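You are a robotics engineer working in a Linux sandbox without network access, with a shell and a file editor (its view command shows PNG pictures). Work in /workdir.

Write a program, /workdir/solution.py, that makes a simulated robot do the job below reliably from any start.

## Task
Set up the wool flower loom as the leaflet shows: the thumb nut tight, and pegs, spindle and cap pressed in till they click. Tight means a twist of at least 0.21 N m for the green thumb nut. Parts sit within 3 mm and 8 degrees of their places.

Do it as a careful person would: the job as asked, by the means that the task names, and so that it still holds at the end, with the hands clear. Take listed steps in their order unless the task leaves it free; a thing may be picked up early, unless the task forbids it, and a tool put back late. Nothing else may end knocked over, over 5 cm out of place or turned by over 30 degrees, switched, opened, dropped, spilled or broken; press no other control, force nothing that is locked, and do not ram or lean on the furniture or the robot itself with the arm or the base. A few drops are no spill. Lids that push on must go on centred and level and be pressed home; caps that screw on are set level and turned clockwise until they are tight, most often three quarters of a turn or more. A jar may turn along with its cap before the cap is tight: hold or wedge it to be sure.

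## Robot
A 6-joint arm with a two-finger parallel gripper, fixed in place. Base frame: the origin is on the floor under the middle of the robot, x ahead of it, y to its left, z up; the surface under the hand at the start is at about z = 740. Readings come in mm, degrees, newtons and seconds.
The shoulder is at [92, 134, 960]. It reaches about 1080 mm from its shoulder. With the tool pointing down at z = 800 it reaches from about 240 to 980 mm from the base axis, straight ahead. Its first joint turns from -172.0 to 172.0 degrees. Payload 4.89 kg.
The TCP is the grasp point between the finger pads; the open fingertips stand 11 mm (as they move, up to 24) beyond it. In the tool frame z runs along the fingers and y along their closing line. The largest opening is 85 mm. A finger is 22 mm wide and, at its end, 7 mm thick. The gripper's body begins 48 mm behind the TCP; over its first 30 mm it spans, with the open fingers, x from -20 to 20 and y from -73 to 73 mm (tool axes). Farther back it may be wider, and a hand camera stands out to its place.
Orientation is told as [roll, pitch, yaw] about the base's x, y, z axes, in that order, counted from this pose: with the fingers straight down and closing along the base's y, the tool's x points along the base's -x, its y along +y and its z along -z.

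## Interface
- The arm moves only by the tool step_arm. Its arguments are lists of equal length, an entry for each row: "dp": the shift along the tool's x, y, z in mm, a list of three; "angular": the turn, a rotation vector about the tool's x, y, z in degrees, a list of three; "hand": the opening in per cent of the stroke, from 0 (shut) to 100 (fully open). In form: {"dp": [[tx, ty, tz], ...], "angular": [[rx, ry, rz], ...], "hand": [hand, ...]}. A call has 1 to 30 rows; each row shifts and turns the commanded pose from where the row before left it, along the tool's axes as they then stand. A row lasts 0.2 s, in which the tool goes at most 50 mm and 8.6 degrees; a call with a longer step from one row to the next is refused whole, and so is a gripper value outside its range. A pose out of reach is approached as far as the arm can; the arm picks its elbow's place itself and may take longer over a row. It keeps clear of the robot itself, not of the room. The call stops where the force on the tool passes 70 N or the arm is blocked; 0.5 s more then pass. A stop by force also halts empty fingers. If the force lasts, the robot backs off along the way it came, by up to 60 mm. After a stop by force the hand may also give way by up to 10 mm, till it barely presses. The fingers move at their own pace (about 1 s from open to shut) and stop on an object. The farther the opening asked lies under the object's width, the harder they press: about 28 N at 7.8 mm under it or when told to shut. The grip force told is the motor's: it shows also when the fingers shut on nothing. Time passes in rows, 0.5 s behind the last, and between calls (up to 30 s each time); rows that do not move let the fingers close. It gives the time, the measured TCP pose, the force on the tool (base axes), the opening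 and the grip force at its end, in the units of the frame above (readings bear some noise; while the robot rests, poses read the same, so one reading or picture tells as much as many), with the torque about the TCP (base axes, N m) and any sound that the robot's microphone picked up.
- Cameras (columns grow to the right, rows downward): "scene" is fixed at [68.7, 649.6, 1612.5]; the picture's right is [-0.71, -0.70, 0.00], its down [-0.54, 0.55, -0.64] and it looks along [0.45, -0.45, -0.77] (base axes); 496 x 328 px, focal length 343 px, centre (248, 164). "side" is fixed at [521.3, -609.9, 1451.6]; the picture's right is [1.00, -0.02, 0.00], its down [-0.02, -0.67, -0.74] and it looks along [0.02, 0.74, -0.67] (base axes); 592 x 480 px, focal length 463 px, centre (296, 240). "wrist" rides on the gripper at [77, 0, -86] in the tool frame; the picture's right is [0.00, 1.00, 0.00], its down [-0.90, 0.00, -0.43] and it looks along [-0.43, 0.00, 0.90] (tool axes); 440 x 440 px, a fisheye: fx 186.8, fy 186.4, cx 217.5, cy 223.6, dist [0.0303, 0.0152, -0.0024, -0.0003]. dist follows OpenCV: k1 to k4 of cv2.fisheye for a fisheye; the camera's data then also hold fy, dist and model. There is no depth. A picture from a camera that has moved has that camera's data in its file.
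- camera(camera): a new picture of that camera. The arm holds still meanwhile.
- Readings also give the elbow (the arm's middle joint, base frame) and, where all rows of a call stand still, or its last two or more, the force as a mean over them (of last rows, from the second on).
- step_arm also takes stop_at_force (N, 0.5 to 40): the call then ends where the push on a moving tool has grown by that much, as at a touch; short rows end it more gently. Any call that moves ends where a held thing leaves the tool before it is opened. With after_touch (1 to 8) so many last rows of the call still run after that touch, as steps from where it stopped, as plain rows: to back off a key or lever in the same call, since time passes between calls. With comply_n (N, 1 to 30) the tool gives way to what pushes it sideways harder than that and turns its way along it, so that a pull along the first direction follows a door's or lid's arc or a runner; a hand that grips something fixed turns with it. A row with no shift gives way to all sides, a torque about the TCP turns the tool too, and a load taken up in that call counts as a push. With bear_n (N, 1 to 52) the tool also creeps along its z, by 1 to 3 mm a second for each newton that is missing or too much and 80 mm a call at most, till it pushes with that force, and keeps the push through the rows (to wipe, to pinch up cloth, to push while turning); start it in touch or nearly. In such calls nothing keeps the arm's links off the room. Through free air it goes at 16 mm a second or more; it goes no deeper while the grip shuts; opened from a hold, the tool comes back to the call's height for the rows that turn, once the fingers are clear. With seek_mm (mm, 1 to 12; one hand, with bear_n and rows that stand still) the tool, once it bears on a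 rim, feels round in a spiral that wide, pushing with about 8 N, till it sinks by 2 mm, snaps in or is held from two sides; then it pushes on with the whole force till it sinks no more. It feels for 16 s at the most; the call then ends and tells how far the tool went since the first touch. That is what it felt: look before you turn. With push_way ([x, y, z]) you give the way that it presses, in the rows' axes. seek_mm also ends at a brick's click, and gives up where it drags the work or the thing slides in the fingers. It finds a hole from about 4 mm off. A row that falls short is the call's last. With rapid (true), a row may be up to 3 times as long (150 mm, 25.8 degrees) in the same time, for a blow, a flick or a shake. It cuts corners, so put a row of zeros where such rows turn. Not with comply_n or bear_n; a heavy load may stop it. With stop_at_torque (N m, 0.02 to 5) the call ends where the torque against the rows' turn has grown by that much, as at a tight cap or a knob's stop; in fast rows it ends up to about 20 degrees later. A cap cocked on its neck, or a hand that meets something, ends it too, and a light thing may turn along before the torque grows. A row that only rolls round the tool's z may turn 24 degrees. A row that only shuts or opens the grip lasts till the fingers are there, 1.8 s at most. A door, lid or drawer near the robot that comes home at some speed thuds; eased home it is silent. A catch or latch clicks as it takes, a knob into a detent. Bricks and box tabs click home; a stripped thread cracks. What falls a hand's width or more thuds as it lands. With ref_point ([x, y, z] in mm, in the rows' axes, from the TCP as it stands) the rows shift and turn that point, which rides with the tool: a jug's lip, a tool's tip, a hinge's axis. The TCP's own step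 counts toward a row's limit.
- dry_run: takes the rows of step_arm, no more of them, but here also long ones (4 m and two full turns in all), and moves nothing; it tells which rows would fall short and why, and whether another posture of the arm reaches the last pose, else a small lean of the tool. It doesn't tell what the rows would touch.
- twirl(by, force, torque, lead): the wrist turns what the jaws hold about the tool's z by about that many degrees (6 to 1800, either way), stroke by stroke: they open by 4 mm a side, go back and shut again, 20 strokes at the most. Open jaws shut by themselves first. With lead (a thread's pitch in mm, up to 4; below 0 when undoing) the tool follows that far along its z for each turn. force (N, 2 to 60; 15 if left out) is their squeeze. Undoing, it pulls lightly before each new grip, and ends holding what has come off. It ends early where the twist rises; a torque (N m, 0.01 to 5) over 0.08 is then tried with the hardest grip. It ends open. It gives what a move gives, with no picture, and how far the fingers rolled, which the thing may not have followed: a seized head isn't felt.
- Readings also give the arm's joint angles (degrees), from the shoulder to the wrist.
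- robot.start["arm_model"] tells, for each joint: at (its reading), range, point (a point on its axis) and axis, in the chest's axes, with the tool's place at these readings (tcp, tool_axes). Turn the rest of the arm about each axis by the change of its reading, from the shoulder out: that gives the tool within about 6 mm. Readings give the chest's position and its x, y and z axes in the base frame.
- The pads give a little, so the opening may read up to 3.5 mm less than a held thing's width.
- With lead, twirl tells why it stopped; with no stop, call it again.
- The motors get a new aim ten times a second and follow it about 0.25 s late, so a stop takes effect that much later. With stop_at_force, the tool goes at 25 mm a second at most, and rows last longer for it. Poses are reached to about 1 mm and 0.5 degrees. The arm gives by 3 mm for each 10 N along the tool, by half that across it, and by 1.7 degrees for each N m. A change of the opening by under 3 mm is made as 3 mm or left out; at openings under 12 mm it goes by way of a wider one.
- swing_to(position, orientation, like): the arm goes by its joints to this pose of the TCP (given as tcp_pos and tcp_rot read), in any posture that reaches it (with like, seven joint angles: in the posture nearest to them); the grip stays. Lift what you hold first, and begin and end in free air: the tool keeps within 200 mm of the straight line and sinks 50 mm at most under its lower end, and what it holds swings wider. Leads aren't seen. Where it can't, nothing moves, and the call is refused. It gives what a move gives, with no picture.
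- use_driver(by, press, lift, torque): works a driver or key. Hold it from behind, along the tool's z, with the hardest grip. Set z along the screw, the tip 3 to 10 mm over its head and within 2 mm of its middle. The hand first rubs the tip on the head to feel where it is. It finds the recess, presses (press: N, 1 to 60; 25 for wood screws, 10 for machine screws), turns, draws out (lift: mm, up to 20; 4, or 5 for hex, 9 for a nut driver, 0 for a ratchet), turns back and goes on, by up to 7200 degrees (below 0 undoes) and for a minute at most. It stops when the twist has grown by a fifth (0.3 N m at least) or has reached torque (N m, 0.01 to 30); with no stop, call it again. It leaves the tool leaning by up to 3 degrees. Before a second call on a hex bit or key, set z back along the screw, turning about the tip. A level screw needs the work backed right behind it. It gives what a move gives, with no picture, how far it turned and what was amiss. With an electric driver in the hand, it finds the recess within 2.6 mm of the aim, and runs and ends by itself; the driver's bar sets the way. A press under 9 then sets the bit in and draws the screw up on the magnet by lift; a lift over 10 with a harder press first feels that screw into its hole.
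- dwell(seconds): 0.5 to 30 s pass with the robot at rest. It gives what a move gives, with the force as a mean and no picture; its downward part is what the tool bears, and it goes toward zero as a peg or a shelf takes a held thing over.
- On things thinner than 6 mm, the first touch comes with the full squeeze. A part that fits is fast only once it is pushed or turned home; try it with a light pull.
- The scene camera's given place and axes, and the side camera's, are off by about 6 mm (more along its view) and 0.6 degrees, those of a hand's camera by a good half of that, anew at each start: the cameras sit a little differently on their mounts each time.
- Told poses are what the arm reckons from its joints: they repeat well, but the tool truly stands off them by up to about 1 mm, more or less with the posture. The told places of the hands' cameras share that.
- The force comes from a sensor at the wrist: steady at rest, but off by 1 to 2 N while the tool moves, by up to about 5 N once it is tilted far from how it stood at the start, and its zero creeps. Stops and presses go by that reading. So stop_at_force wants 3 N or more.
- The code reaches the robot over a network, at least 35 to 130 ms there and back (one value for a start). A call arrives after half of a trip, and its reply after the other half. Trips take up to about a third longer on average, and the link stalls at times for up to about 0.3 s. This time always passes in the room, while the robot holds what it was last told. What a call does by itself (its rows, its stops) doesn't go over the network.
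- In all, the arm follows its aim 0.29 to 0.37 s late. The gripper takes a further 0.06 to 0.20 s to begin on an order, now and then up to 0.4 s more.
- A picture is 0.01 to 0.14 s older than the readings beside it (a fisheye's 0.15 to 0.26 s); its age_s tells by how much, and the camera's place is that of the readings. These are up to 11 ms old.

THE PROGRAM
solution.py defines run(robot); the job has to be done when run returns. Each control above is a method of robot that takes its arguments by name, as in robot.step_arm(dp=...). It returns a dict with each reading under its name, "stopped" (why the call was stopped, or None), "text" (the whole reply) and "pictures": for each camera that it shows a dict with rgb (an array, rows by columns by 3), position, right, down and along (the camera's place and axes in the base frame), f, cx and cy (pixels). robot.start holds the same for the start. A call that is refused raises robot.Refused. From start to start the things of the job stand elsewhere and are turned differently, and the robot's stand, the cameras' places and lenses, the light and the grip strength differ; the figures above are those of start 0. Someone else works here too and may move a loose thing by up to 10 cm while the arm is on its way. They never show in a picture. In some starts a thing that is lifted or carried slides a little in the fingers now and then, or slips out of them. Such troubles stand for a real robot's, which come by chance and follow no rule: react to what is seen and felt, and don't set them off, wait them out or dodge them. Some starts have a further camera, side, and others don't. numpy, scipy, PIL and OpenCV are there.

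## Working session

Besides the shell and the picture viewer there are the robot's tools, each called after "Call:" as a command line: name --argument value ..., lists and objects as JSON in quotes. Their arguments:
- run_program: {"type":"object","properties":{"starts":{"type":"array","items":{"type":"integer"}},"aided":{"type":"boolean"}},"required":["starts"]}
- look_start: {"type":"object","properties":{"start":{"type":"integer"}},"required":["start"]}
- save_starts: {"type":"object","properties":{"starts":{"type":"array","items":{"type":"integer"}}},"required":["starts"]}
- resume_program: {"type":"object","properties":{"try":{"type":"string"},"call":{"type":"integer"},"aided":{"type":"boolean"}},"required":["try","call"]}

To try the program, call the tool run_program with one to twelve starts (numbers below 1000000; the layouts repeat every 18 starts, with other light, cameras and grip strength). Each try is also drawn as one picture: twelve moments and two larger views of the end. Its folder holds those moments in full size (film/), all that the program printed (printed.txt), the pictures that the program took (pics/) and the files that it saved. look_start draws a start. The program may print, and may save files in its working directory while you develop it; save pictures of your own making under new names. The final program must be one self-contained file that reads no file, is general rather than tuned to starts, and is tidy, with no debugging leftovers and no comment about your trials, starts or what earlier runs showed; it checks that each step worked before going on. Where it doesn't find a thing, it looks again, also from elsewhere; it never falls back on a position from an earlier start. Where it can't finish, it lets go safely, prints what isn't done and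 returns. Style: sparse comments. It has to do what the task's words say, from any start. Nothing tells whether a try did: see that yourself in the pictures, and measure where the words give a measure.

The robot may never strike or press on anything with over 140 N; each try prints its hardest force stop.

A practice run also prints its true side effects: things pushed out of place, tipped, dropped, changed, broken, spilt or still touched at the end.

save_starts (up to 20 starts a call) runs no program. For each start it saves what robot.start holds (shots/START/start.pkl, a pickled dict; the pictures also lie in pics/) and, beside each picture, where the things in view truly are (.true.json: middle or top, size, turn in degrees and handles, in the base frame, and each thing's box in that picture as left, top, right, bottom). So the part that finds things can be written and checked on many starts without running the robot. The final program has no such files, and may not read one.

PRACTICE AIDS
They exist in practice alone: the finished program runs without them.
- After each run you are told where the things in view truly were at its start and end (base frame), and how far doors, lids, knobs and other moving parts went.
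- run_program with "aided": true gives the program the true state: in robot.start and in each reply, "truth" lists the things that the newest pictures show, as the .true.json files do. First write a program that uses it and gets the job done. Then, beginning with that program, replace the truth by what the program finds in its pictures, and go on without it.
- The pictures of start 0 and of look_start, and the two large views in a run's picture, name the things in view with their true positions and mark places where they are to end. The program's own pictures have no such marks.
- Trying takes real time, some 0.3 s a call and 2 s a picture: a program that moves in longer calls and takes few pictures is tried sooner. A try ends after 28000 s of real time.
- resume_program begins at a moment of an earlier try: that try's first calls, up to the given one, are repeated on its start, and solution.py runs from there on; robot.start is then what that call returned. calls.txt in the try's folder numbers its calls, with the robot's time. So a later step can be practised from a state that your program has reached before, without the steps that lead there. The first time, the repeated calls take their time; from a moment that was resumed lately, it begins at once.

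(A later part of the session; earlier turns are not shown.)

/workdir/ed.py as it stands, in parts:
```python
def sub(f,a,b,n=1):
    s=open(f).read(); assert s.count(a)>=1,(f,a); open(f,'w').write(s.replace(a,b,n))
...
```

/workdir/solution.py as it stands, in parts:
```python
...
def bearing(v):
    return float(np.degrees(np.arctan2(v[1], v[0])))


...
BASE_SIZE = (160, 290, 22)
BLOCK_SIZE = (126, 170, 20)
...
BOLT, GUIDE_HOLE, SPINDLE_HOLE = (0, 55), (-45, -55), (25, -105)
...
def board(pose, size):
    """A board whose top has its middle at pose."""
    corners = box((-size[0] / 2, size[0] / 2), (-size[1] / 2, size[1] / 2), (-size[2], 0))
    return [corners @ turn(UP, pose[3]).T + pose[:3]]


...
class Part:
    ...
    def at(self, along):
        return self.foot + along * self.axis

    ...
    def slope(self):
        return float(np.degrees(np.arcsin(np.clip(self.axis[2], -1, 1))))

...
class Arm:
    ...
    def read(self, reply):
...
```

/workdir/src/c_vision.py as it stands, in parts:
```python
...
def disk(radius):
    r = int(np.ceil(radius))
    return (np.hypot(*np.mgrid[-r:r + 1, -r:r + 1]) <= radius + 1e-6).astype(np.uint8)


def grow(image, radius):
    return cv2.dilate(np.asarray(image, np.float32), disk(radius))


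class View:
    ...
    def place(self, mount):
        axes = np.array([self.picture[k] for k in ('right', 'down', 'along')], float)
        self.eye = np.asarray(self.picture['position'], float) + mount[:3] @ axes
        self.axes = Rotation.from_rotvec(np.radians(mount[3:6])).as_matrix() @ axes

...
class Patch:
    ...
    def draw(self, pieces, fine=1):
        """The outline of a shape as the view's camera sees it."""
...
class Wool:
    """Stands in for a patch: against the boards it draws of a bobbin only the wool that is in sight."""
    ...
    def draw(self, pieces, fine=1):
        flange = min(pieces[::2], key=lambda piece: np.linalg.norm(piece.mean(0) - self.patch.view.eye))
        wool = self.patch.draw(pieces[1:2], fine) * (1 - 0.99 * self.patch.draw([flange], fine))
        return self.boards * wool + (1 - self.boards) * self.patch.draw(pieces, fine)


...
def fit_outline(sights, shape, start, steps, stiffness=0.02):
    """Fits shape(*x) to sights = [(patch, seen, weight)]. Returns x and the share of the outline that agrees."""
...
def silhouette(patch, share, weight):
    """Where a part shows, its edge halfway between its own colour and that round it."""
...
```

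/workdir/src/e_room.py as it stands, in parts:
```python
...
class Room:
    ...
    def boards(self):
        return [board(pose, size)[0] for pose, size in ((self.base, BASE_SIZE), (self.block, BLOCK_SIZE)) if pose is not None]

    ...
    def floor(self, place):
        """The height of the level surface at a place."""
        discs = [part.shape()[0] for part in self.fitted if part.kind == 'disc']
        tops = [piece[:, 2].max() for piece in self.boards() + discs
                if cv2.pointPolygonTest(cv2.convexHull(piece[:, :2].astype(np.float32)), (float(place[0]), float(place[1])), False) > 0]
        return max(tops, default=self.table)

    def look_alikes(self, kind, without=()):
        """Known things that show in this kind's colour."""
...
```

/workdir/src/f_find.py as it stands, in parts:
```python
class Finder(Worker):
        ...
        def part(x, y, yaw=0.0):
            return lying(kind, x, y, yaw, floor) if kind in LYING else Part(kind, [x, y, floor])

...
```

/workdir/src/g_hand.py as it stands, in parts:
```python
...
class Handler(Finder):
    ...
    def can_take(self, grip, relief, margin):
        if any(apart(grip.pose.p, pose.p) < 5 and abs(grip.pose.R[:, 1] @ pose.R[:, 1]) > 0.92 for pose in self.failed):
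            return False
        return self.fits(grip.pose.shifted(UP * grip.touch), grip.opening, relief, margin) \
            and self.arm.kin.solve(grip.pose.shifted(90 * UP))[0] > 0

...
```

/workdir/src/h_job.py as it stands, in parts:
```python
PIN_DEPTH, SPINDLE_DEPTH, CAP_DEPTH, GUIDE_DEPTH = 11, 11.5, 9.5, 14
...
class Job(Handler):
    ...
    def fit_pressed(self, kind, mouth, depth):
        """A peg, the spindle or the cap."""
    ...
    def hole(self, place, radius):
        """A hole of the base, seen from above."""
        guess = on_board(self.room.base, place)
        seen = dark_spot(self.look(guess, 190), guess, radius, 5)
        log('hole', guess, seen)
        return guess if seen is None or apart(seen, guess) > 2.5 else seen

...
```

```bash
cd /workdir && sed -n 1330,1660p solution.py
```

```text
    def still_there(self, view, part):
        """A quick check; it is not heeded twice running for a part that was found again where it had been."""
        if part.kind == 'disc':
            seen = fit_rings(view, part, [5, 5, 0.5, 0.1, 0.1, 5])
            there = seen is not None and apart(seen.foot, part.foot) < 3
        else:
            off, score = offset_of(view, part, self.room.boards())
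            there = score > -0.55 and np.linalg.norm(off) < 4.5
        there = there or self.doubted is not None and apart(self.doubted, part.at(part.length / 2)) < 2
        self.doubted = None if there else part.at(part.length / 2)
        return there


# Upright parts: their width where they are gripped, and how far above their foot the fingertips go.
UPRIGHT_GRIP = {'disc': (34, 16.5), 'nut': (30, 3), 'cap': (26, 2.5), 'bobbin': (48, 28), 'guide': (10, 44),
                'yellow': (16, 28), 'orange': (16, 44), 'spindle': (10, 60)}
# Where a tumbled part can be held across its axis: from, to, and its width there.
WAIST = {'yellow': (14, 26, 12), 'orange': (14, 42, 12), 'spindle': (30, 70, 10), 'disc': (22, 28, 34), 'nut': (7, 13, 30),
         'cap': (6, 13, 26), 'bobbin': (24, 36, 48), 'guide': (24, 40, 10)}
SLANT = 50  # between the fingers and a peg that is taken to be set upright


def tumbled(part):
    if part.kind in LYING:
        return abs(part.slope() - LYING[part.kind][0]) > 0.01
    return part.slope() < 85


def upright_lean(held):
    """The lean of the hand at which a held part stands upright."""
    return float(np.degrees(np.arctan2(-held.axis[0], -held.axis[2])))


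class Grip:
    """Where the fingers shut; with touch, they first feel for the surface under the part."""

    def __init__(self, pose, opening, width, touch=False):
        self.pose, self.opening, self.width, self.touch = pose, opening, width, touch


class Handler(Finder):
    """Taking and setting down single parts."""

    held = grip = left = None
    failed = ()

    def holding(self):
        return self.held.in_room(self.arm.pose)

    def hold(self, part):
        self.held = None if part is None else part.in_tool(self.arm.pose)
        self.load = np.zeros((0, 3)) if part is None else np.vstack(self.held.shape() + [self.held.foot])

    def upright_pose(self, foot, yaw, held=None):
        """The pose in which the held part stands upright with its lower end at foot."""
        held = held or self.held
        return self.arm.kin.unwound(pose_with(held.foot, foot, yaw, upright_lean(held)))

    def can_take(self, grip, relief, margin):
        if any(apart(grip.pose.p, pose.p) < 5 and abs(grip.pose.R[:, 1] @ pose.R[:, 1]) > 0.92 for pose in self.failed):
            return False
        return self.fits(grip.pose.shifted(UP * grip.touch), grip.opening, relief, margin) \
            and self.arm.kin.solve(grip.pose.shifted(90 * UP))[0] > 0

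    def upright_grips(self, part, relief):
        width, height = UPRIGHT_GRIP[part.kind]
        out = bearing(part.foot)
        if part.kind == 'guide':
            yaws = sorted(bearing(part.across) + np.array([-90, 90]), key=lambda a: abs(wrap(a - out)))
        else:
            yaws = out + np.array(sorted(range(-180, 180, 15), key=abs))
        for lean in sorted(range(-56, 41, 8), key=lambda a: abs(a - 1)):
            tips = part.at(height + 7 + 11 * np.sin(np.radians(abs(lean))) - 7 * (1 - np.cos(np.radians(lean))))
            for play in (8, 5, 3, 2):
                for yaw in yaws:
                    pose = self.arm.kin.unwound(pose_with([0, 0, tip_reach(width) - 7], tips, yaw, lean))
                    grip = Grip(pose, width + 2 * play, width)
                    if self.can_take(grip, relief, min(play, 5)):
                        yield grip

    def slant_grips(self, part, relief, plays=(6, 4, 2.5)):
        """From the head's side and short of the head, so that the part can be turned upright."""
        width = 10 if part.kind == 'spindle' else 12
        along = 44 if part.kind == 'spindle' else min(part.length - 8 - 11.6 / np.tan(np.radians(SLANT)), 32)
        corner = at_height(part.at(along), self.room.table + 1)
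        pose = pose_with([11, 0, tip_reach(width)], corner, bearing(-part.axis), 90 - SLANT - LYING[part.kind][0])
        for play in plays:
            grip = Grip(self.arm.kin.unwound(pose), width + 2 * play + 1, width, True)
            if self.can_take(grip, relief, play):
                yield grip

    def shifting_grips(self, part, relief):
        """From straight above, across the part or over its ends: only good for moving it to a clear place."""
        points = part.surface()
        floor, yaw, middle = points[:, 2].min(), bearing(part.axis), part.length / 2
        spots = sorted(np.arange(16, part.length, 4), key=lambda s: abs(s - middle))
        ways = [(part.at(s), 0, 1.5) for s in spots + [12, 8]]
        if part.kind == 'spindle':
            ways += [(part.at(14.5) + k * part.across, 90, 20.5) for k in (0, 4, -4)]
        else:
            ways += [(part.at(middle) + k * part.across, 90 + skew, 1.5) for skew in (0, 5, -5, 10, -10, 15, -15)
                     for k in sorted(range(-10, 11), key=abs) if abs(k) + middle * np.sin(np.radians(abs(skew))) < 11.5]
        ways += [(part.at(s), skew, 1.5) for skew in (12, -12, 24, -24) for s in spots
                 if relief.gap(part.moved(0, turn(UP, skew), s).surface(), 1, False) > 0]
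        for play, (point, skew, height) in product((6, 4, 2.5, 1.5), ways):
            frame = turn(UP, yaw + skew)
            local = (points - point) @ frame
            between = local[(np.abs(local[:, 0]) < 11 + play) & (points[:, 2] > floor + height - 1), 1]
            width = np.ptp(between)
            tcp = at_height(point + frame[:, 1] * (between.min() + width / 2), floor + height + tip_reach(width))
            for half in (0, 180) if width + 2 * play < 85 else ():
                grip = Grip(self.arm.kin.unwound(Pose(tcp, yaw + skew + half)), width + 2 * play, width, height < 5)
                if self.can_take(grip, relief, play):
                    yield grip

    def righting_grips(self, part, relief, halfway=True):
        """(grip, lean to set it down at) for bringing a tumbled part to its normal rest, or else onto its side."""
        first, last, width = WAIST[part.kind]
        points, fingers = part.surface(), hand_skin(width)[0]
        side = 90 - LYING[part.kind][0] if part.kind in LYING else 90
        rests = [(side, -side)] if part.kind in LYING else [(0, 180) if part.kind == 'bobbin' else (0,), (90, -90)]
        yaws = bearing(part.axis) + np.array([0, 180]) if abs(part.slope()) < 78 else bearing(part.foot) + np.arange(0, 360, 30)
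        spots = list(product((10, 7, 4, 2.5), (0, 4, -4, 8, -8), sorted(np.linspace(first, last, 5), key=lambda s: abs(2 * s - first - last))))
        for rest, play, lean, yaw in product(rests[:1 + halfway], (6, 3), sorted(range(-60, 46, 5), key=abs), yaws):
            upright = upright_lean(part.in_tool(Pose(part.foot, yaw, lean)))
            down = min((wrap(upright + change) for change in rest), key=abs)
            if not -60 < down < 46 or max(abs(down), abs(lean)) > 5 + abs(down - lean) * 0.7 and play > 3:
                continue
            for deep, x, along in spots:
                pose = self.arm.kin.unwound(pose_with([x, 0, tip_reach(width) - deep], part.at(along), yaw, lean))
                local, vertical = pose.local(points), tool_axes(0, down)[2]
                between = local[(np.abs(local[:, 0]) < 12.5) & (local[:, 2] < tip_reach(width) + 1)]
                spare = pose.world(fingers)[:, 2].min() - points[:, 2].min()
                grip = Grip(pose, width + 2 * play, width, spare < 2 and points[:, 2].min() < self.room.floor(pose.p) + 1)
                if spare > 0.3 and np.abs(between[:, 1]).max() < width / 2 + 1.5 and between[:, 2].min() > -44 \
                        and (fingers @ vertical).min() > (local @ vertical).min() - 1.5 and self.can_take(grip, relief, play):
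                    yield grip, down
                    break

    def descend(self, part, pose, opening):
        """Goes down beside a part till just above the pose; returns from what height."""
        arm, relief = self.arm, self.room.relief(extra=part.shape())
        height = next((h for h in range(10, 200, 4) if self.fits(pose.shifted(h * UP), opening, relief, 12, 7)), None)
        if height is None:
            raise Failed('no room above the %s' % part.kind)
        arm.set_opening(opening)
        self.travel(pose.shifted(height * UP), 6, part.shape())
        if not self.still_there(self.snap(), part):
            raise Missed('the %s has been moved' % part.kind)
        if arm.probe(pose.p + 3 * UP - arm.aim.p, 6, 3):
            raise Missed('the hand met something on its way down to the %s' % part.kind)
        return height

    def take(self, part, grip):
        arm, goal = self.arm, grip.pose
        height = self.descend(part, goal, grip.opening)
        if grip.touch:
            arm.settle(goal.shifted(3 * UP))
            if not arm.probe(-14 * UP, 4):
                raise Missed('nothing is felt under the %s' % part.kind)
            goal = goal.lifted(arm.p[2] + 0.8 + tip_reach(grip.width) - tip_reach(grip.opening))
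        arm.settle(goal)
        arm.fingers(0)
        if arm.opening < 3:
            raise Missed('the fingers shut on nothing')
        closing = arm.pose.R[:, 1]
        self.hold(part.moved(closing * (closing @ (arm.p - grip.pose.p))))
        self.grip = Grip(arm.pose, grip.opening, arm.opening)
        self.room.remove(part)
        if not arm.move(arm.aim.shifted(height * UP), step=8, settle=2) or arm.opening < 3:
            raise Failed('the %s was lost in lifting' % part.kind)

    def let_go(self, opening):
        """Opens the fingers and rises till they are above the part."""
        arm = self.arm
        top = arm.pose.world(self.load)[:, 2].max()
        arm.fingers(opening)
        self.hold(None)
        self.rise(top + 12 - arm.pose.world(hand_skin(0)[0])[:, 2].min())

    def rise(self, height):
        self.arm.move(self.arm.aim.shifted(height * UP), step=12, settle=1)

    def clear_places(self, near, radius):
        """Places on the table with that much room round them, the nearest first."""
        room = self.room
        free = ndimage.distance_transform_edt(room.top & (room.relief().grown[0] == 0))[::20, ::20] > radius
        places = np.argwhere(free) * 20 + GRID_ORIGIN
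        reach = np.linalg.norm(places, axis=1)
        places = places[(reach > 520) & (reach < 850) & (places[:, 0] > 400)]
        return places[np.argsort(np.linalg.norm(places - near[:2], axis=1))]

    def put_down(self, lean=None, away=None):
        """Lays the held part down where it can be taken well, by default as it was taken; returns where."""
        arm, room, held = self.arm, self.room, self.held
        relief, kind = room.relief(), held.kind
        radius = np.linalg.norm(self.load - held.at(held.length / 2), axis=1).max() + 25
        places = [p for p in self.clear_places(arm.p, radius) if away is None or apart(p, away) > 150]
        for place, change in product(places[:150], sorted(range(-180, 180, 30), key=abs)):
            pose = Pose([0, 0, 0], self.grip.pose.yaw + change, self.grip.pose.lean if lean is None else lean)
            lowest = min(pose.world(np.vstack([self.load, hand_skin(round(arm.opening))[0]]))[:, 2])
            middle = held.in_room(pose).at(held.length / 2)
            pose = arm.kin.unwound(pose.shifted(at_height(place - middle[:2], room.table - lowest)))
            if not self.can_take(Grip(pose, self.grip.opening + 8, 0, True), relief, 6):
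                continue
            part = self.settled(held.in_room(pose))
            if kind in LYING and not any(self.slant_grips(lying(kind, *place, bearing(part.axis), room.table), relief, [9])):
                continue
            if kind not in LYING and abs(part.slope()) < 20 and not any(self.righting_grips(part, relief, False)):
                continue
            self.travel(pose.shifted(18 * UP), air=10)
            arm.probe(-28 * UP, 4)
            self.let_go(min(85, self.grip.opening + 8))
            room.add(part)
            self.nut_top = part.axis if kind == 'nut' else self.nut_top
            return at_height(place, room.table)
        raise Failed('no clear place on the table')

    def moving_grip(self, part, relief):
        return next(self.upright_grips(part, relief) if part.slope() > 60 else self.shifting_grips(part, relief), None)

    def choose_grip(self, part, usable):
        """(grip, whether the part can be fitted from it, the lean to set it down at otherwise)."""
        relief = self.room.relief([part])
        if tumbled(part):
            grip, lean = next(self.righting_grips(part, relief), (None, None))
            return grip or self.moving_grip(part, relief), False, lean
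        if part.kind not in LYING:
            grips = self.upright_grips(part, relief)
        else:
            grips = self.slant_grips(part, relief) if part.foot[2] < self.room.table + 16 else []
        grip = next((grip for grip in grips if usable(part, grip)), None)
        return grip or self.moving_grip(part, relief), grip is not None, None

    def fetch(self, kind, usable):
        """Takes a part so that it can be set upright, moving it to a clear place first where need be."""
        near, self.left, self.failed, pushes = self.left, None, (), 0
        for _ in range(14):
            part = self.locate(kind, near)
            near = part.at(part.length / 2)
            grip, fitting, lean = self.choose_grip(part, usable)
            try:
                if grip:
                    self.take(part, grip)
                    if abs(self.arm.opening - grip.width) > 3 and fitting:
                        self.fallen |= {kind}
                    elif fitting:
                        return
                    near = self.put_down(lean)
                elif not self.move_neighbour(part):
                    pushes += 1
                    near = self.sweep(part, pushes // 3)
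            except Missed as why:
                if grip and self.doubted is None:
                    self.failed += (grip.pose,)
                self.withdraw()
        raise Failed('the %s could not be taken' % kind)

    def move_neighbour(self, part):
        """Sets aside a loose part that keeps the fingers from this one; False if there is none."""
        room, middle = self.room, at_height(part.at(part.length / 2), self.room.table)
        others = [self.find_round(self.view, kind, middle, 65, part.shape()) for kind in CLUTTER]
        for other in filter(None, others + [room.big.get('bobbin')] * (part.kind != 'bobbin')):
            if self.moving_grip(part, room.relief([part, other])):
                other = self.locate('bobbin') if other.kind == 'bobbin' else other
                grip = self.moving_grip(other, room.relief([other], part.shape()))
                if grip:
                    self.take(other, grip)
                    self.put_down(away=middle)
                    return True
        return False

    def sweeps(self, part):
        """(cost, first pose, last pose) for pushing a part into the open with the shut fingers."""
        room, points = self.room, part.surface()
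        middle, floor = points.mean(0), points[:, 2].min()
        everything, others = room.relief(), room.relief([part])
        solid = room.relief([part], clutter=False)
        core = part.at(np.linspace(0.15, 0.85, 8)[:, None] * part.length)
        sides = [pose[3] + a for pose in (room.base, room.block) if pose is not None for a in range(0, 360, 90)]
        for yaw in sides + list(range(15, 360, 30)):
            way, across = heading(yaw), heading(yaw + 90)
            for length in range(10, 280, 10):
                free = solid.gap(core + length * way, 2) > 0
                if not free or length >= 30 and solid.gap(core + length * way, 32) > 0:
                    break
            end = middle + length * way
            if not free or not 420 < np.hypot(*end[:2]) < 920 or not room.top[tuple(cells_of(end + 50 * way))]:
                continue
            crowd = sum(others.gap(core + k * way, 12) < 0 for k in range(0, length + 30, 10))
            rear = at_height(middle, floor + 2 + tip_reach(0)) - (np.max((middle - points) @ way) + 13) * way
            for back, side, half in product(range(5, 90, 5), (0, 3, -3, 6, -6, 9, -9, 12, -12), (90, -90)):
                first = self.arm.kin.unwound(Pose(rear - back * way + side * across, yaw + half))
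                last = first.shifted((back + length) * way)
                if self.fits(first, 0, everything, 3) and self.arm.kin.solve(first.shifted(60 * UP))[0] > 0 \
                        and all(self.fits(first.towards(last, s), 0, solid, 3) for s in np.linspace(1, 0, 12)):
                    yield back + length + 8 * crowd, first, last
                    break

    def sweep(self, part, choice):
        """Pushes a hemmed-in part into the open; returns about where it is then."""
        arm, sweeps = self.arm, sorted(self.sweeps(part), key=lambda sweep: sweep[0])
        if not sweeps:
            raise Failed('there is no room for the fingers at the %s' % part.kind)
        _, first, last = sweeps[choice % len(sweeps)]
        self.descend(part, first, 0)
        arm.settle(first)
        arm.probe(last.p - first.p, 6, 4)
        way = unit(last.p - first.p)
        arm.move(arm.aim.shifted(-3 * way), step=3)
        self.rise(35)
        return arm.p + (13 + part.length / 2) * way

    def withdraw(self):
        """Opens empty fingers a little and rises."""
        arm = self.arm
        arm.resync()
        arm.fingers(max(arm.opening, 20))
        self.hold(None)
        self.rise(40)

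    def lose(self, part):
        """Notes that a part may have fallen about there."""
        self.left = part.at(part.length / 2)
        self.fallen |= {part.kind}
        self.nut_top = UP

    def recover(self):
        """Gets the hand empty after a failed step."""
        arm = self.arm
        arm.resync()
```

```bash
cd /workdir && sed -n 1660,1940p solution.py
```

```text
        arm.resync()
        if self.held is not None:
            self.fallen |= {self.held.kind}
            arm.fingers(0)
            if arm.opening > 3:
                self.rise(15)
                self.left = self.put_down()
                return
            self.lose(self.holding())
        self.withdraw()

    def retire(self):
        """Takes the hand away; what it still holds is first set down on whatever is below."""
        self.arm.resync()
        if self.held is not None:
            self.arm.probe((self.room.table - self.arm.p[2]) * UP, 4, 4)
            self.let_go(self.arm.opening + 15)
        self.rise(80)


PIN_DEPTH, SPINDLE_DEPTH, CAP_DEPTH, GUIDE_DEPTH = 11, 11.5, 9.5, 14
ATTEMPTS = 8
NUT_PITCH, NUT_TORQUE = 1.25, 0.3


class Job(Handler):
    """The steps of the leaflet."""

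    standing = None

    def prepare(self):
        arm, room = self.arm, self.room
        room.base = None
        views = self.look_round()
        if room.base is None:
            raise Failed('the base is not found')
        self.calibrate()
        spot = on_board(room.base, (-20, -20))
        self.travel(Pose(spot + (tip_reach(0) + 15) * UP, bearing(spot)), air=10)
        if not arm.probe(-28 * UP, 4):
            raise Failed('the base is not felt')
        room.shift_up(arm.p[2] - tip_reach(0) - room.base[2])
        top = on_board(room.base, BOLT, BOLT_HEIGHT - 2)
        seen = colour_spot(self.look(top, 190), 'grey', 'wood', top, 4)
        if seen is not None:
            room.base[3] += wrap(bearing(seen - spot_of_holes(room.base)) - bearing(top - spot_of_holes(room.base)))
            room.base[:2] += (seen - on_board(room.base, BOLT))[:2]
        for view in views:
            view.place(self.mount)
        room.read_survey(views)

    def ways_in(self, held, mouth, depth, opening, yaws=None):
        """Poses that hold a part upright at the mouth with room for the hand further down, the roomiest first."""
        relief, out = self.room.relief(), bearing(mouth)
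        yaws = out + np.array(sorted(range(-180, 180, 10), key=abs)) if yaws is None else yaws
        for margin in (12, 7, 4, 2):
            poses = [self.upright_pose(mouth, yaw, held) for yaw in yaws]
            spare = [min(self.arm.kin.solve(pose.shifted(z * UP))[0] for z in (-depth, 50)) for pose in poses]
            for i in np.argsort(-np.minimum(spare, 12), kind='stable'):
                if spare[i] > 0 and self.fits(poses[i].shifted(-depth * UP), opening, relief, margin):
                    yield poses[i]

    def bring(self, kind, mouth, depth, yaws=lambda held: None):
        """Fetches a part and holds it just above the mouth."""
        def way(held, opening):
            return next(self.ways_in(held, mouth, depth, opening, yaws(held)), None)

        self.fetch(kind, lambda part, grip: way(part.in_tool(grip.pose), grip.width + 10) is not None)
        pose = way(self.held, self.grip.width + 10)
        if pose is None:
            raise Failed('no way in for the %s' % kind)
        self.travel(pose.shifted(14 * UP), air=12)
        if kind == 'disc':
            seen = fit_rings(self.snap(), self.holding(), [3, 3, 3, 2, 2, 3])
            if seen is None:
                raise Failed('the disc has slid in the fingers')
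            self.hold(seen)
            pose = self.upright_pose(mouth, pose.yaw + wrap(yaws(self.held)[0] - pose.yaw))
        self.arm.settle(self.upright_pose(mouth + 6 * UP, pose.yaw))
        self.arm.heard = ''

    def sink(self, mouth, depth, least, force=10):
        """Lowers the held part and feels it into its place, till it clicks or is at least so far past the mouth."""
        arm = self.arm

        def push(limit):
            way = depth - (mouth[2] - self.holding().foot[2])
            arm.probe(-(max(way, 0) + 4 + 0.3 * limit) * UP, limit, 1 if way < 20 else 2)
            if arm.opening < 3:
                raise Failed('the %s has slipped out' % self.held.kind)
            return mouth[2] - self.holding().foot[2] > least or 'snap' in arm.heard

        push(5)
        found = True
        for width in (4, 8, None):
            if push(force):
                if found or 'snap' in arm.heard or least > 20:
                    return
                raise Failed('the %s has given way in the fingers' % self.held.kind)
            if width is None:
                raise Failed('the %s does not go into its place' % self.held.kind)
            arm.follow([arm.aim] * 3, bear_n=8, seek_mm=width, push_way=(-UP @ arm.aim.R).tolist())
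            found = 'sank' in (arm.stopped or '')
            arm.resync()

    def feel_top(self, part):
        """Touches a standing part with the shut fingertips; returns their pose once it is home."""
        arm = self.arm
        home = Pose(part.at(part.length + tip_reach(0)), arm.aim.yaw)
        arm.set_opening(0)
        self.travel(home.shifted(18 * UP), air=5)
        arm.settle(arm.aim)
        if not arm.probe(-22 * UP, 4):
            self.standing = None
            self.lose(part)
            raise Failed('the %s has not stayed in its place' % part.kind)
        return home

    def press(self, part, forces=(20, 26, 32)):
        """Presses a standing part down till it is home; all but the guide click."""
        arm, home = self.arm, self.feel_top(part)
        for force in forces:
            arm.probe(-25 * UP, force)
            seated = arm.p[2] < home.p[2] + 2
            if seated and ('snap' in arm.heard or part.kind == 'guide'):
                break
            arm.move(home.lifted(arm.p[2] + 4), step=3, settle=2)
        if not seated:
            raise Failed('the %s does not go home' % part.kind)
        self.rise(20)

    def fit_disc(self):
        room = self.room
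        seat = Part('disc', on_board(room.base, BOLT), UP, heading(room.base[3] + INDEX_ANGLE))

        def yaws(held):
            return [bearing(seat.across) - bearing(held.in_room(self.upright_pose(seat.foot, 0, held)).across)]

        mouth = seat.at(BOLT_HEIGHT)
        self.bring('disc', mouth, BOLT_HEIGHT, yaws)
        self.sink(mouth, BOLT_HEIGHT, BOLT_HEIGHT - 5)
        self.let_go(50)
        room.fitted.append(seat)
        disc = fit_rings(self.look(seat.foot, 190), seat, [3, 3, 5, 2, 2, 3])
        if disc is None or np.linalg.norm(disc.foot - seat.foot) > 4:
            self.lose(room.fitted.pop())
            raise Failed('the disc is not seated')
        room.fitted[0] = Part('disc', at_height(disc.foot, seat.foot[2]), UP, unit(at_height(disc.across, 0)))

    def start_nut(self, nut, grip):
        """Sets the nut on the bolt. Upside down it finds no thread and sinks to the hub; it is then taken off again."""
        arm, mouth = self.arm, nut.at(nut.length)
        self.bring('nut', mouth, 9)
        self.sink(mouth, 9, 6, 8)
        self.let_go(grip.opening)
        sunk = self.feel_top(nut).p[2] > arm.p[2] - 3
        self.rise(20)
        if sunk:
            self.lose(nut)
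            self.take(nut.flipped(), grip)
            raise Failed('the nut is upside down')
        self.standing = nut

    def fit_nut(self):
        arm, disc = self.arm, self.room.fitted[0]
        nut = Part('nut', disc.at(disc.length))
        pose = Pose(nut.at(4.5 + tip_reach(30)), arm.kin.pan(Pose(disc.foot, 0)))
        if self.standing is None:
            self.start_nut(nut, Grip(pose, 46, 30))
        arm.set_opening(46)
        self.travel(pose.shifted(25 * UP), air=3)
        for _ in range(5):
            arm.settle(pose)
            arm.read(self.robot.twirl(by=720, force=15, torque=NUT_TORQUE, lead=NUT_PITCH))
            arm.resync()
            if 'rose to the torque' in (arm.stopped or ''):
                break
        else:
            raise Failed('the nut does not get tight')
        self.rise(35)
        if self.feel_top(nut).p[2] < arm.p[2] - 2:
            raise Failed('the nut has stuck above the disc')
        self.rise(20)
        self.done(nut)

    def fit_pressed(self, kind, mouth, depth):
        """A peg, the spindle or the cap."""
        part = Part(kind, mouth - depth * UP)
        if self.standing is None:
            short = kind == 'yellow'  # the fingers would meet the disc before it clicks
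            self.bring(kind, mouth, 4 if short else depth)
            self.sink(mouth, 5 if short else depth, 3, 9 if short else 15)
            self.let_go(self.grip.width + 12)
            self.standing = part
        self.press(part)
        self.done(part)

    def fit_peg(self, colour, radius, angle):
        self.fit_pressed(colour, self.room.fitted[0].ring(radius, angle), PIN_DEPTH)

    def hole(self, place, radius):
        """A hole of the base, seen from above."""
        guess = on_board(self.room.base, place)
        seen = dark_spot(self.look(guess, 190), guess, radius, 5)
        return guess if seen is None or apart(seen, guess) > 2.5 else seen

    def fit_spindle(self):
        self.fit_pressed('spindle', self.hole(SPINDLE_HOLE, 4.4) if self.standing is None else self.standing.at(SPINDLE_DEPTH), SPINDLE_DEPTH)

    def fit_bobbin(self):
        spindle = self.room.fitted[-1]
        mouth, depth = spindle.at(spindle.length), spindle.length - 17.5
        self.bring('bobbin', mouth, depth)
        self.sink(mouth, depth, depth - 10, 6)
        self.let_go(64)
        self.done(Part('bobbin', spindle.at(17.5)))

    def fit_cap(self):
        spindle = self.room.fitted[-2]
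        self.fit_pressed('cap', spindle.at(spindle.length), CAP_DEPTH)

    def fit_guide(self):
        along = self.room.base[3] + 90

        def yaws(held):
            return along - bearing(held.in_room(self.upright_pose(mouth, 0, held)).across) + np.array([0, 180])

        if self.standing is None:
            mouth = self.hole(GUIDE_HOLE, 5.8)
            self.bring('guide', mouth, GUIDE_DEPTH, yaws)
            self.sink(mouth, GUIDE_DEPTH, 4.5)
            self.let_go(26)
            self.standing = Part('guide', mouth - GUIDE_DEPTH * UP, UP, heading(along))
        self.press(self.standing, (8, 14))
        self.done(self.standing)

    def done(self, part):
        self.room.fitted.append(part)
        self.standing = None
        self.fallen -= {part.kind}

    def steps(self):
        pegs = [('a%s peg' % (' yellow' if ring[0] == 'yellow' else 'n orange'), partial(self.fit_peg, *ring))
                for ring in sorted(RINGS, key=lambda ring: ring[0] == 'orange')]
        return [('finding the loom', self.prepare), ('the disc', self.fit_disc), ('the nut', self.fit_nut), *pegs,
                ('the spindle', self.fit_spindle), ('the bobbin', self.fit_bobbin), ('the cap', self.fit_cap),
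                ('the guide', self.fit_guide)]


def attempt(job, step):
    """Does a step, starting it anew when it goes wrong; returns the last fault, or None."""
    fault = None
    for _ in range(ATTEMPTS):
        try:
            if fault:
                job.recover()
            return step()
        except (Failed, job.robot.Refused, ValueError, cv2.error) as why:
            fault = str(why)
    return fault


def run(robot):
    job = Job(robot)
    steps = job.steps()
    for number, (_, step) in enumerate(steps):
        fault = attempt(job, step)
        if fault:
            print('Stopped because %s. Not done: %s.' % (fault, ', '.join(name for name, _ in steps[number:])))
            attempt(job, job.recover)
            break
    else:
        print('The loom is set up.')
    job.retire()
```

```bash
cd /workdir && cat final.py && awk 'length > 125 {print FILENAME": "FNR": "length}' src/*.py | wc -l; grep -n -E '^.{126,}$' src/*.py | grep -v "log(" | cut -c1-200
```

```text
"""dev: builds the clean solution.py from src (drops log lines)."""
import glob,re,subprocess
parts=[open(f).read().strip('\n') for f in sorted(glob.glob('/workdir/src/*.py'))]
s='\n\n\n'.join(parts)+'\n'
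s=''.join(l for l in s.splitlines(True) if not l.lstrip().startswith('log('))
open('/workdir/solution.py','w').write(s)
compile(s,'solution.py','exec'); print(len(s.splitlines()),'lines; longest',max(map(len,s.splitlines())))
15
src/c_vision.py:179:    return sum((w * np.minimum(d, s)).sum() for d, s, w in drawn) / (sum((w * np.maximum(d, s)).sum() for d, s, w in drawn) + 1)
src/c_vision.py:191:        guesses.append((sum(m[len(m) // 2 - 9:len(m) // 2 + 10, len(m) // 2 - 9:len(m) // 2 + 10].max() for m in maps), part))
src/e_room.py:50:        return [board(pose, size)[0] for pose, size in ((self.base, BASE_SIZE), (self.block, BLOCK_SIZE)) if pose is not None]
src/e_room.py:67:                if cv2.pointPolygonTest(cv2.convexHull(piece[:, :2].astype(np.float32)), (float(place[0]), float(place[1])), False) > 0]
src/e_room.py:221:            score = sum(cv2.filter2D(zone[0] * known, -1, (k / k.sum()).astype(np.float32)) for zone, k in zip(zones, kernels))
src/e_room.py:237:        (x, y, yaw), _ = fit_outline(sights, lambda x, y, a: board([x, y, pose[2], a], size), pose[[0, 1, 3]], (1.2, 1.2, 0.8), 0.5)
src/e_room.py:250:                mask = cv2.morphologyEx((mask & ~hidden & (grow(found > 0, 2) == 0)).astype(np.uint8), cv2.MORPH_OPEN, disk(2.5)) > 0
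src/f_eye.py:130:            return [np.array([a, b, getattr(room, name)[2] + x[6], yaw]) for name, (a, b, yaw) in zip(names, x[7:].reshape(-1, 3))]
src/f_find.py:153:            sights.append((Wool(patch, room.boards()) if kind == 'bobbin' else patch, silhouette(patch, share, weight), weight.astype(np.float32)))
src/g_hand.py:111:        yaws = bearing(part.axis) + np.array([0, 180]) if abs(part.slope()) < 78 else bearing(part.foot) + np.arange(0, 360, 30)
src/g_hand.py:112:        spots = list(product((10, 7, 4, 2.5), (0, 4, -4, 8, -8), sorted(np.linspace(first, last, 5), key=lambda s: abs(2 * s - first - last))))
src/g_hand.py:125:                        and (fingers @ vertical).min() > (local @ vertical).min() - 1.5 and self.can_take(grip, relief, play):
src/h_job.py:200:        self.fit_pressed('spindle', self.hole(SPINDLE_HOLE, 4.4) if self.standing is None else self.standing.at(SPINDLE_DEPTH), SPINDLE_DEPTH)
```

```bash
cd /workdir && cat > unused.py <<'EOF'
import ast,sys,collections
src=open('solution.py').read()
t=ast.parse(src)
names=collections.Counter()
for n in ast.walk(t):
    if isinstance(n,ast.Name) and isinstance(n.ctx,ast.Load): names[n.id]+=1
    if isinstance(n,ast.Attribute) and isinstance(n.ctx,ast.Load): names[n.attr]+=1
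for n in ast.walk(t):
    if isinstance(n,(ast.FunctionDef,ast.ClassDef)) and not names[n.name] and not n.name.startswith('__'): print('def',n.name,n.lineno)
    if isinstance(n,ast.Attribute) and isinstance(n.ctx,ast.Store) and not names[n.attr]: print('attr',n.attr,n.lineno)
    if isinstance(n,ast.alias) and not names[(n.asname or n.name)]: print('import',n.name)
for n in t.body:
    if isinstance(n,ast.Assign):
        for x in ast.walk(n):
            if isinstance(x,ast.Name) and isinstance(x.ctx,ast.Store) and not names[x.id]: print('global',x.id,x.lineno)
for f in ast.walk(t):
    if isinstance(f,ast.FunctionDef):
        loads={x.id for x in ast.walk(f) if isinstance(x,ast.Name) and isinstance(x.ctx,ast.Load)}
        for x in ast.walk(f):
            if isinstance(x,ast.Name) and isinstance(x.ctx,ast.Store) and x.id not in loads and x.id!='_': print('local',f.name,x.id,x.lineno)
            if isinstance(x,ast.ExceptHandler) and x.name and x.name not in loads: print('exc',f.name,x.name,x.lineno)
        for a in f.args.args:
            if a.arg not in loads and a.arg!='self': print('arg',f.name,a.arg,f.lineno)
EOF
python3 unused.py; cat ed.py
```

```text
def run 1922
attr squeeze 660
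exc fetch why 1582
def sub(f,a,b,n=1):
    s=open(f).read(); assert s.count(a)>=1,(f,a); open(f,'w').write(s.replace(a,b,n))
def cut(f,a,b,new):
    s=open(f).read(); i=s.index(a); j=s.index(b,i) if b else len(s); open(f,'w').write(s[:i]+new+s[j:])
```

```bash
cd /workdir && cp -r src v/src_045 && grep -n "squeeze" src/*.py dbg.py x3.py; grep -n -A4 "except Missed" src/g_hand.py; sed -n 174,200p src/c_vision.py; grep -n "log(" src/*.py | grep -v "np.log" | wc -l; cat dbg.py x3.py build.sh
```

```text
src/d_arm.py:89:        self.opening, self.squeeze = reply['opening'], reply['finger_force']
src/g_hand.py:154:        log('gripped', part.kind, grip.width, arm.opening, arm.squeeze, arm.p - grip.pose.p)
245:            except Missed as why:
246-                log('MISSED', why)
247-                if grip and self.doubted is None:
248-                    self.failed += (grip.pose,)
249-                self.withdraw()
    return x, sum((d * w * (seen > 0.5)).sum() for d, seen, w in drawn) / (sum((d * w).sum() for d, _, w in drawn) + 20)


def overlap(sights, pieces):
    drawn = [(patch.draw(pieces, 2), seen, weight) for patch, seen, weight in sights]
    return sum((w * np.minimum(d, s)).sum() for d, s, w in drawn) / (sum((w * np.maximum(d, s)).sum() for d, s, w in drawn) + 1)


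def fit_pose(sights, kind, middle, ground):
    """The pose, any way up, in which a part near middle fills its outlines best and rests on the ground; and how well."""
    length = Part(kind, middle).length
    heights = np.linspace(-0.99, 0.99, 130)
    axes = [z * UP + np.sqrt(1 - z * z) * heading(137.5 * i) for i, z in enumerate(heights)]
    guesses = []
    for axis, roll in product(axes, (0, 45, 90, 135) if kind == 'guide' else (0,)):
        part = Part(kind, middle - length / 2 * axis, axis, turn(axis, roll) @ unit(np.cross(axis, UP)))
        maps = [match_map(patch.draw(part.shape()), seen, weight) for patch, seen, weight in sights]
        guesses.append((sum(m[len(m) // 2 - 9:len(m) // 2 + 10, len(m) // 2 - 9:len(m) // 2 + 10].max() for m in maps), part))
    starts = []
    for _, part in sorted(guesses, key=lambda guess: -guess[0]):
        if len(starts) < 5 and all(part.axis @ other.axis < 0.8 for other in starts):
            starts.append(part)
    fits = []
    for start in starts + [starts[0].flipped()]:
        def posed(*x):
            return start.moved(x[:3], Rotation.from_rotvec(np.radians(x[3:])).as_matrix(), length / 2)

26

import pickle, time, traceback, sys
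_snap=Worker.snap; _n=[0]; _calls=[0]
def _f(x):
    if isinstance(x,Part): return (x.kind,_f(x.foot),np.round(x.axis,3).tolist(),round(bearing(x.across),1))
    if isinstance(x,tuple): return tuple(_f(v) for v in x)
    if isinstance(x,Pose): return (_f(x.p),round(x.yaw,1),round(x.lean,1))
    return np.round(np.asarray(x,float),2).tolist() if isinstance(x,(np.ndarray,float,np.floating)) else x
def log(*a):
    with open('log.txt','a') as f: print('[%d]'%_calls[0],*[_f(x) for x in a],file=f)
def snap(self):
    v=_snap(self); _n[0]+=1
    pickle.dump(dict(picture=v.picture,tool=(v.tool.p,v.tool.R),opening=v.opening,mount=self.mount,tc=self.table_colour,who=sys._getframe(1).f_code.co_name,held=getattr(self,'held',None) and vars(self.held),table=self.room.table,base=self.room.base,block=self.room.block,call=_calls[0]),open('v%03d.pkl'%_n[0],'wb'))
    log('snap',_n[0],sys._getframe(1).f_code.co_name)
    return v
Worker.snap=snap
class Spy:
    def __init__(s,robot): s.r=robot; s.start=robot.start; s.Refused=robot.Refused
    def __getattr__(s,name):
        def call(**k):
            rep=getattr(s.r,name)(**k); _calls[0]+=1
            with open('replies.txt','a') as f: print('[%d]'%_calls[0],name,{a:b for a,b in k.items() if a not in('dp','angular','hand')},len(k.get('dp',[])),k.get('hand',[0])[-1],'|',rep['text'].replace('\n',' | ') if name!='camera' else '',file=f)
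            return rep
        return call
def _plain(o):
    if isinstance(o,(Part,Pose,Room,Kinematics,Arm,Grip)): return ('@',type(o).__name__,{k:_plain(v) for k,v in vars(o).items() if k not in('robot','reply')})
    if isinstance(o,dict): return {k:_plain(v) for k,v in o.items()}
    if isinstance(o,list): return [_plain(v) for v in o]
    return o
def _rich(o):
    if isinstance(o,tuple) and len(o)==3 and isinstance(o[0],str) and o[0]=='@':
        x=object.__new__(globals()[o[1]]); vars(x).update({k:_rich(v) for k,v in o[2].items()}); return x
    if isinstance(o,dict): return {k:_rich(v) for k,v in o.items()}
    if isinstance(o,list): return [_rich(v) for v in o]
    return o
def keep(w,name):
    import gzip
    pickle.dump((_calls[0],{k:_plain(v) for k,v in vars(w).items() if k not in('robot','view')}),gzip.open(name+'.state','wb',1)); log('STATE',name,'call',_calls[0])
def restore(cls,robot,path):
    import gzip
    _calls[0],d=pickle.load(gzip.open(path,'rb')); w=object.__new__(cls); vars(w).update({k:_rich(v) for k,v in d.items()})
    w.robot=w.arm.robot=robot; return w
def go(w,first=0,last=99):
    t=time.process_time()
    for i,(name,step) in enumerate(w.steps()):
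        if i<first or i>last: continue
        log('=====',i,name)
        try: why=attempt(w,step)
        except Exception as e:
            why=repr(e); log('CRASH',traceback.format_exc()[-900:])
        if why: log('FAILED',why); print(i,name,why); keep(w,'fail'); w.snap(); return
        keep(w,'s%d'%i)
    w.retire(); log('ALL DONE cpu',time.process_time()-t)
def run(robot):
    go(Job(Spy(robot)))
#!/bin/bash
cd /workdir; cat src/*.py $@ > solution.py; python3 -m py_compile solution.py
```

```bash
cd /workdir && cat > e2.py <<'EOF'
from ed import *
sub('src/d_arm.py',"self.opening, self.squeeze = reply['opening'], reply['finger_force']","self.opening = reply['opening']")
sub('src/g_hand.py',"arm.squeeze","arm.reply['finger_force']")
sub('src/g_hand.py',"except Missed as why:\n                log('MISSED', why)","except Missed:\n                log('MISSED', sys.exc_info()[1])")
sub('src/c_vision.py',"""    return sum((w * np.minimum(d, s)).sum() for d, s, w in drawn) / (sum((w * np.maximum(d, s)).sum() for d, s, w in drawn) + 1)
""","""    both, either = (sum((w * pick(d, s)).sum() for d, s, w in drawn) for pick in (np.minimum, np.maximum))
    return both / (either + 1)
""")
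sub('src/c_vision.py',"""        guesses.append((sum(m[len(m) // 2 - 9:len(m) // 2 + 10, len(m) // 2 - 9:len(m) // 2 + 10].max() for m in maps), part))
""","""        central = slice(len(maps[0]) // 2 - 9, len(maps[0]) // 2 + 10)
        guesses.append((sum(m[central, central].max() for m in maps), part))
""")
sub('src/e_room.py',"""        return [board(pose, size)[0] for pose, size in ((self.base, BASE_SIZE), (self.block, BLOCK_SIZE)) if pose is not None]
""","""        both = (self.base, BASE_SIZE), (self.block, BLOCK_SIZE)
        return [board(pose, size)[0] for pose, size in both if pose is not None]
""")
sub('src/e_room.py',"""        tops = [piece[:, 2].max() for piece in self.boards() + discs
                if cv2.pointPolygonTest(cv2.convexHull(piece[:, :2].astype(np.float32)), (float(place[0]), float(place[1])), False) > 0]
""","""        point = float(place[0]), float(place[1])
        tops = [piece[:, 2].max() for piece in self.boards() + discs
                if cv2.pointPolygonTest(cv2.convexHull(piece[:, :2].astype(np.float32)), point, False) > 0]
""")
sub('src/e_room.py',"""            score = sum(cv2.filter2D(zone[0] * known, -1, (k / k.sum()).astype(np.float32)) for zone, k in zip(zones, kernels))
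""","""            score = sum(cv2.filter2D(zone[0] * known, -1, (k / k.sum()).astype(np.float32))
                        for zone, k in zip(zones, kernels))
""")
sub('src/e_room.py',"""        (x, y, yaw), _ = fit_outline(sights, lambda x, y, a: board([x, y, pose[2], a], size), pose[[0, 1, 3]], (1.2, 1.2, 0.8), 0.5)
""","""        (x, y, yaw), _ = fit_outline(sights, lambda x, y, a: board([x, y, pose[2], a], size),
                                     pose[[0, 1, 3]], (1.2, 1.2, 0.8), 0.5)
""")
sub('src/e_room.py',"""                mask = cv2.morphologyEx((mask & ~hidden & (grow(found > 0, 2) == 0)).astype(np.uint8), cv2.MORPH_OPEN, disk(2.5)) > 0
            else:
                mask &= grow(patch.draw(self.look_alikes(kind)), 1 + radius / 100) == 0
                mask = cv2.morphologyEx(mask.astype(np.uint8), cv2.MORPH_OPEN, disk(1.5)) > 0
""","""                mask &= ~hidden & (grow(found > 0, 2) == 0)
            else:
                mask &= grow(patch.draw(self.look_alikes(kind)), 1 + radius / 100) == 0
            mask = cv2.morphologyEx(mask.astype(np.uint8), cv2.MORPH_OPEN, disk(2.5 if kind == 'spindle' else 1.5)) > 0
""")
sub('src/f_eye.py',"""            return [np.array([a, b, getattr(room, name)[2] + x[6], yaw]) for name, (a, b, yaw) in zip(names, x[7:].reshape(-1, 3))]
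""","""            return [np.array([a, b, getattr(room, name)[2] + x[6], yaw])
                    for name, (a, b, yaw) in zip(names, x[7:].reshape(-1, 3))]
""")
sub('src/f_find.py',"""            sights.append((Wool(patch, room.boards()) if kind == 'bobbin' else patch, silhouette(patch, share, weight), weight.astype(np.float32)))
""","""            canvas = Wool(patch, room.boards()) if kind == 'bobbin' else patch
            sights.append((canvas, silhouette(patch, share, weight), weight.astype(np.float32)))
""")
sub('src/g_hand.py',"""        yaws = bearing(part.axis) + np.array([0, 180]) if abs(part.slope()) < 78 else bearing(part.foot) + np.arange(0, 360, 30)
        spots = list(product((10, 7, 4, 2.5), (0, 4, -4, 8, -8), sorted(np.linspace(first, last, 5), key=lambda s: abs(2 * s - first - last))))
""","""        erect = abs(part.slope()) >= 78
        yaws = bearing(part.foot) + np.arange(0, 360, 30) if erect else bearing(part.axis) + np.array([0, 180])
        waist = sorted(np.linspace(first, last, 5), key=lambda s: abs(2 * s - first - last))
        spots = list(product((10, 7, 4, 2.5), (0, 4, -4, 8, -8), waist))
""")
sub('src/g_hand.py',"""                        and (fingers @ vertical).min() > (local @ vertical).min() - 1.5 and self.can_take(grip, relief, play):
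""","""                        and (fingers @ vertical).min() > (local @ vertical).min() - 1.5 \\
                        and self.can_take(grip, relief, play):
""")
sub('src/h_job.py',"""        self.fit_pressed('spindle', self.hole(SPINDLE_HOLE, 4.4) if self.standing is None else self.standing.at(SPINDLE_DEPTH), SPINDLE_DEPTH)
""","""        mouth = self.hole(SPINDLE_HOLE, 4.4) if self.standing is None else self.standing.at(SPINDLE_DEPTH)
        self.fit_pressed('spindle', mouth, SPINDLE_DEPTH)
""")
EOF
python3 e2.py && grep -n -B3 -A8 "if kind == 'spindle':$" src/e_room.py | head -40; python3 final.py; python3 unused.py; grep -n -E '^.{121,}$' solution.py | cut -c1-170
```

```text
250-            patch = Patch(view, at_height(middle, self.table + level), radius, 1.0)
251-            hidden = grow(patch.draw(self.solids() + self.leaflet_pieces()), 1 + radius / 70 if kind == 'spindle' else 1) > 0
252-            mask = (patch.share(COLOUR_OF[kind]) > 0.5) & (patch.clear > 0.9)
253:            if kind == 'spindle':
254-                mask &= ~hidden & (grow(found > 0, 2) == 0)
255-            else:
256-                mask &= grow(patch.draw(self.look_alikes(kind)), 1 + radius / 100) == 0
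257-            mask = cv2.morphologyEx(mask.astype(np.uint8), cv2.MORPH_OPEN, disk(2.5 if kind == 'spindle' else 1.5)) > 0
258-            found = np.where(mask, LABEL[kind], found)
259-            sure = ~hidden & (patch.clear > 0.9) if sure is None else sure
260-        steep = unit(view.eye - patch.points)[..., 2]
261-        cells = tuple(np.moveaxis(cells_of(patch.points), -1, 0))
1945 lines; longest 125
def run 1934
281:        hand = self.cover(map(self.tool.world, finger_pieces(self.opening) + body_pieces(self.opening) + WRIST_PIECES[:1]))
407:    """The pose, any way up, in which a part near middle fills its outlines best and rests on the ground; and how well."""
427:            start = posed(*fit_outline(sights, lambda *x: posed(*x).shape(), np.zeros(6), [0.8] * 3 + [100 / length] * 3)[0])
501:            score = score + cv2.filter2D(seen, -1, kernel / (2 * kernel.sum() + 1), borderType=cv2.BORDER_CONSTANT) * allowed
560:    return np.maximum(core, rim * np.clip(2 * (chroma - ground) @ way / (way @ way + 1e-3) - 0.5, 0, 1)).astype(np.float32)
588:        return Pose(*(a + share * (b - a) for a, b in ((self.p, other.p), (self.yaw, other.yaw), (self.lean, other.lean))))
981:            hidden = grow(patch.draw(self.solids() + self.leaflet_pieces()), 1 + radius / 70 if kind == 'spindle' else 1) > 0
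1099:        for back, lean, rise in ((0, 0, 0), (0, 0, 30), (0, 20, 20), (50, 20, 20), (100, 25, 20), (160, 30, 30), (0, 0, 120),
1100:                                 (110, 0, 20), (160, 0, 20), (220, 30, 30), (300, 35, 30), (400, 35, 60), (300, 0, 120)):
1288:        return min((patch.point(m[::-1]) for m in middles[1:][large[1:]]), key=lambda spot: apart(spot, near), default=None)
1306:        ray = view.eye + np.outer((room.table + np.arange(4, 90, 2) - view.eye[2]) / (spot - view.eye)[2], spot - view.eye)
1355:WAIST = {'yellow': (14, 26, 12), 'orange': (14, 42, 12), 'spindle': (30, 70, 10), 'disc': (22, 28, 34), 'nut': (7, 13, 30),
1473:                grip = Grip(pose, width + 2 * play, width, spare < 2 and points[:, 2].min() < self.room.floor(pose.p) + 1)
1547:            if kind in LYING and not any(self.slant_grips(lying(kind, *place, bearing(part.axis), room.table), relief, [9])):
```

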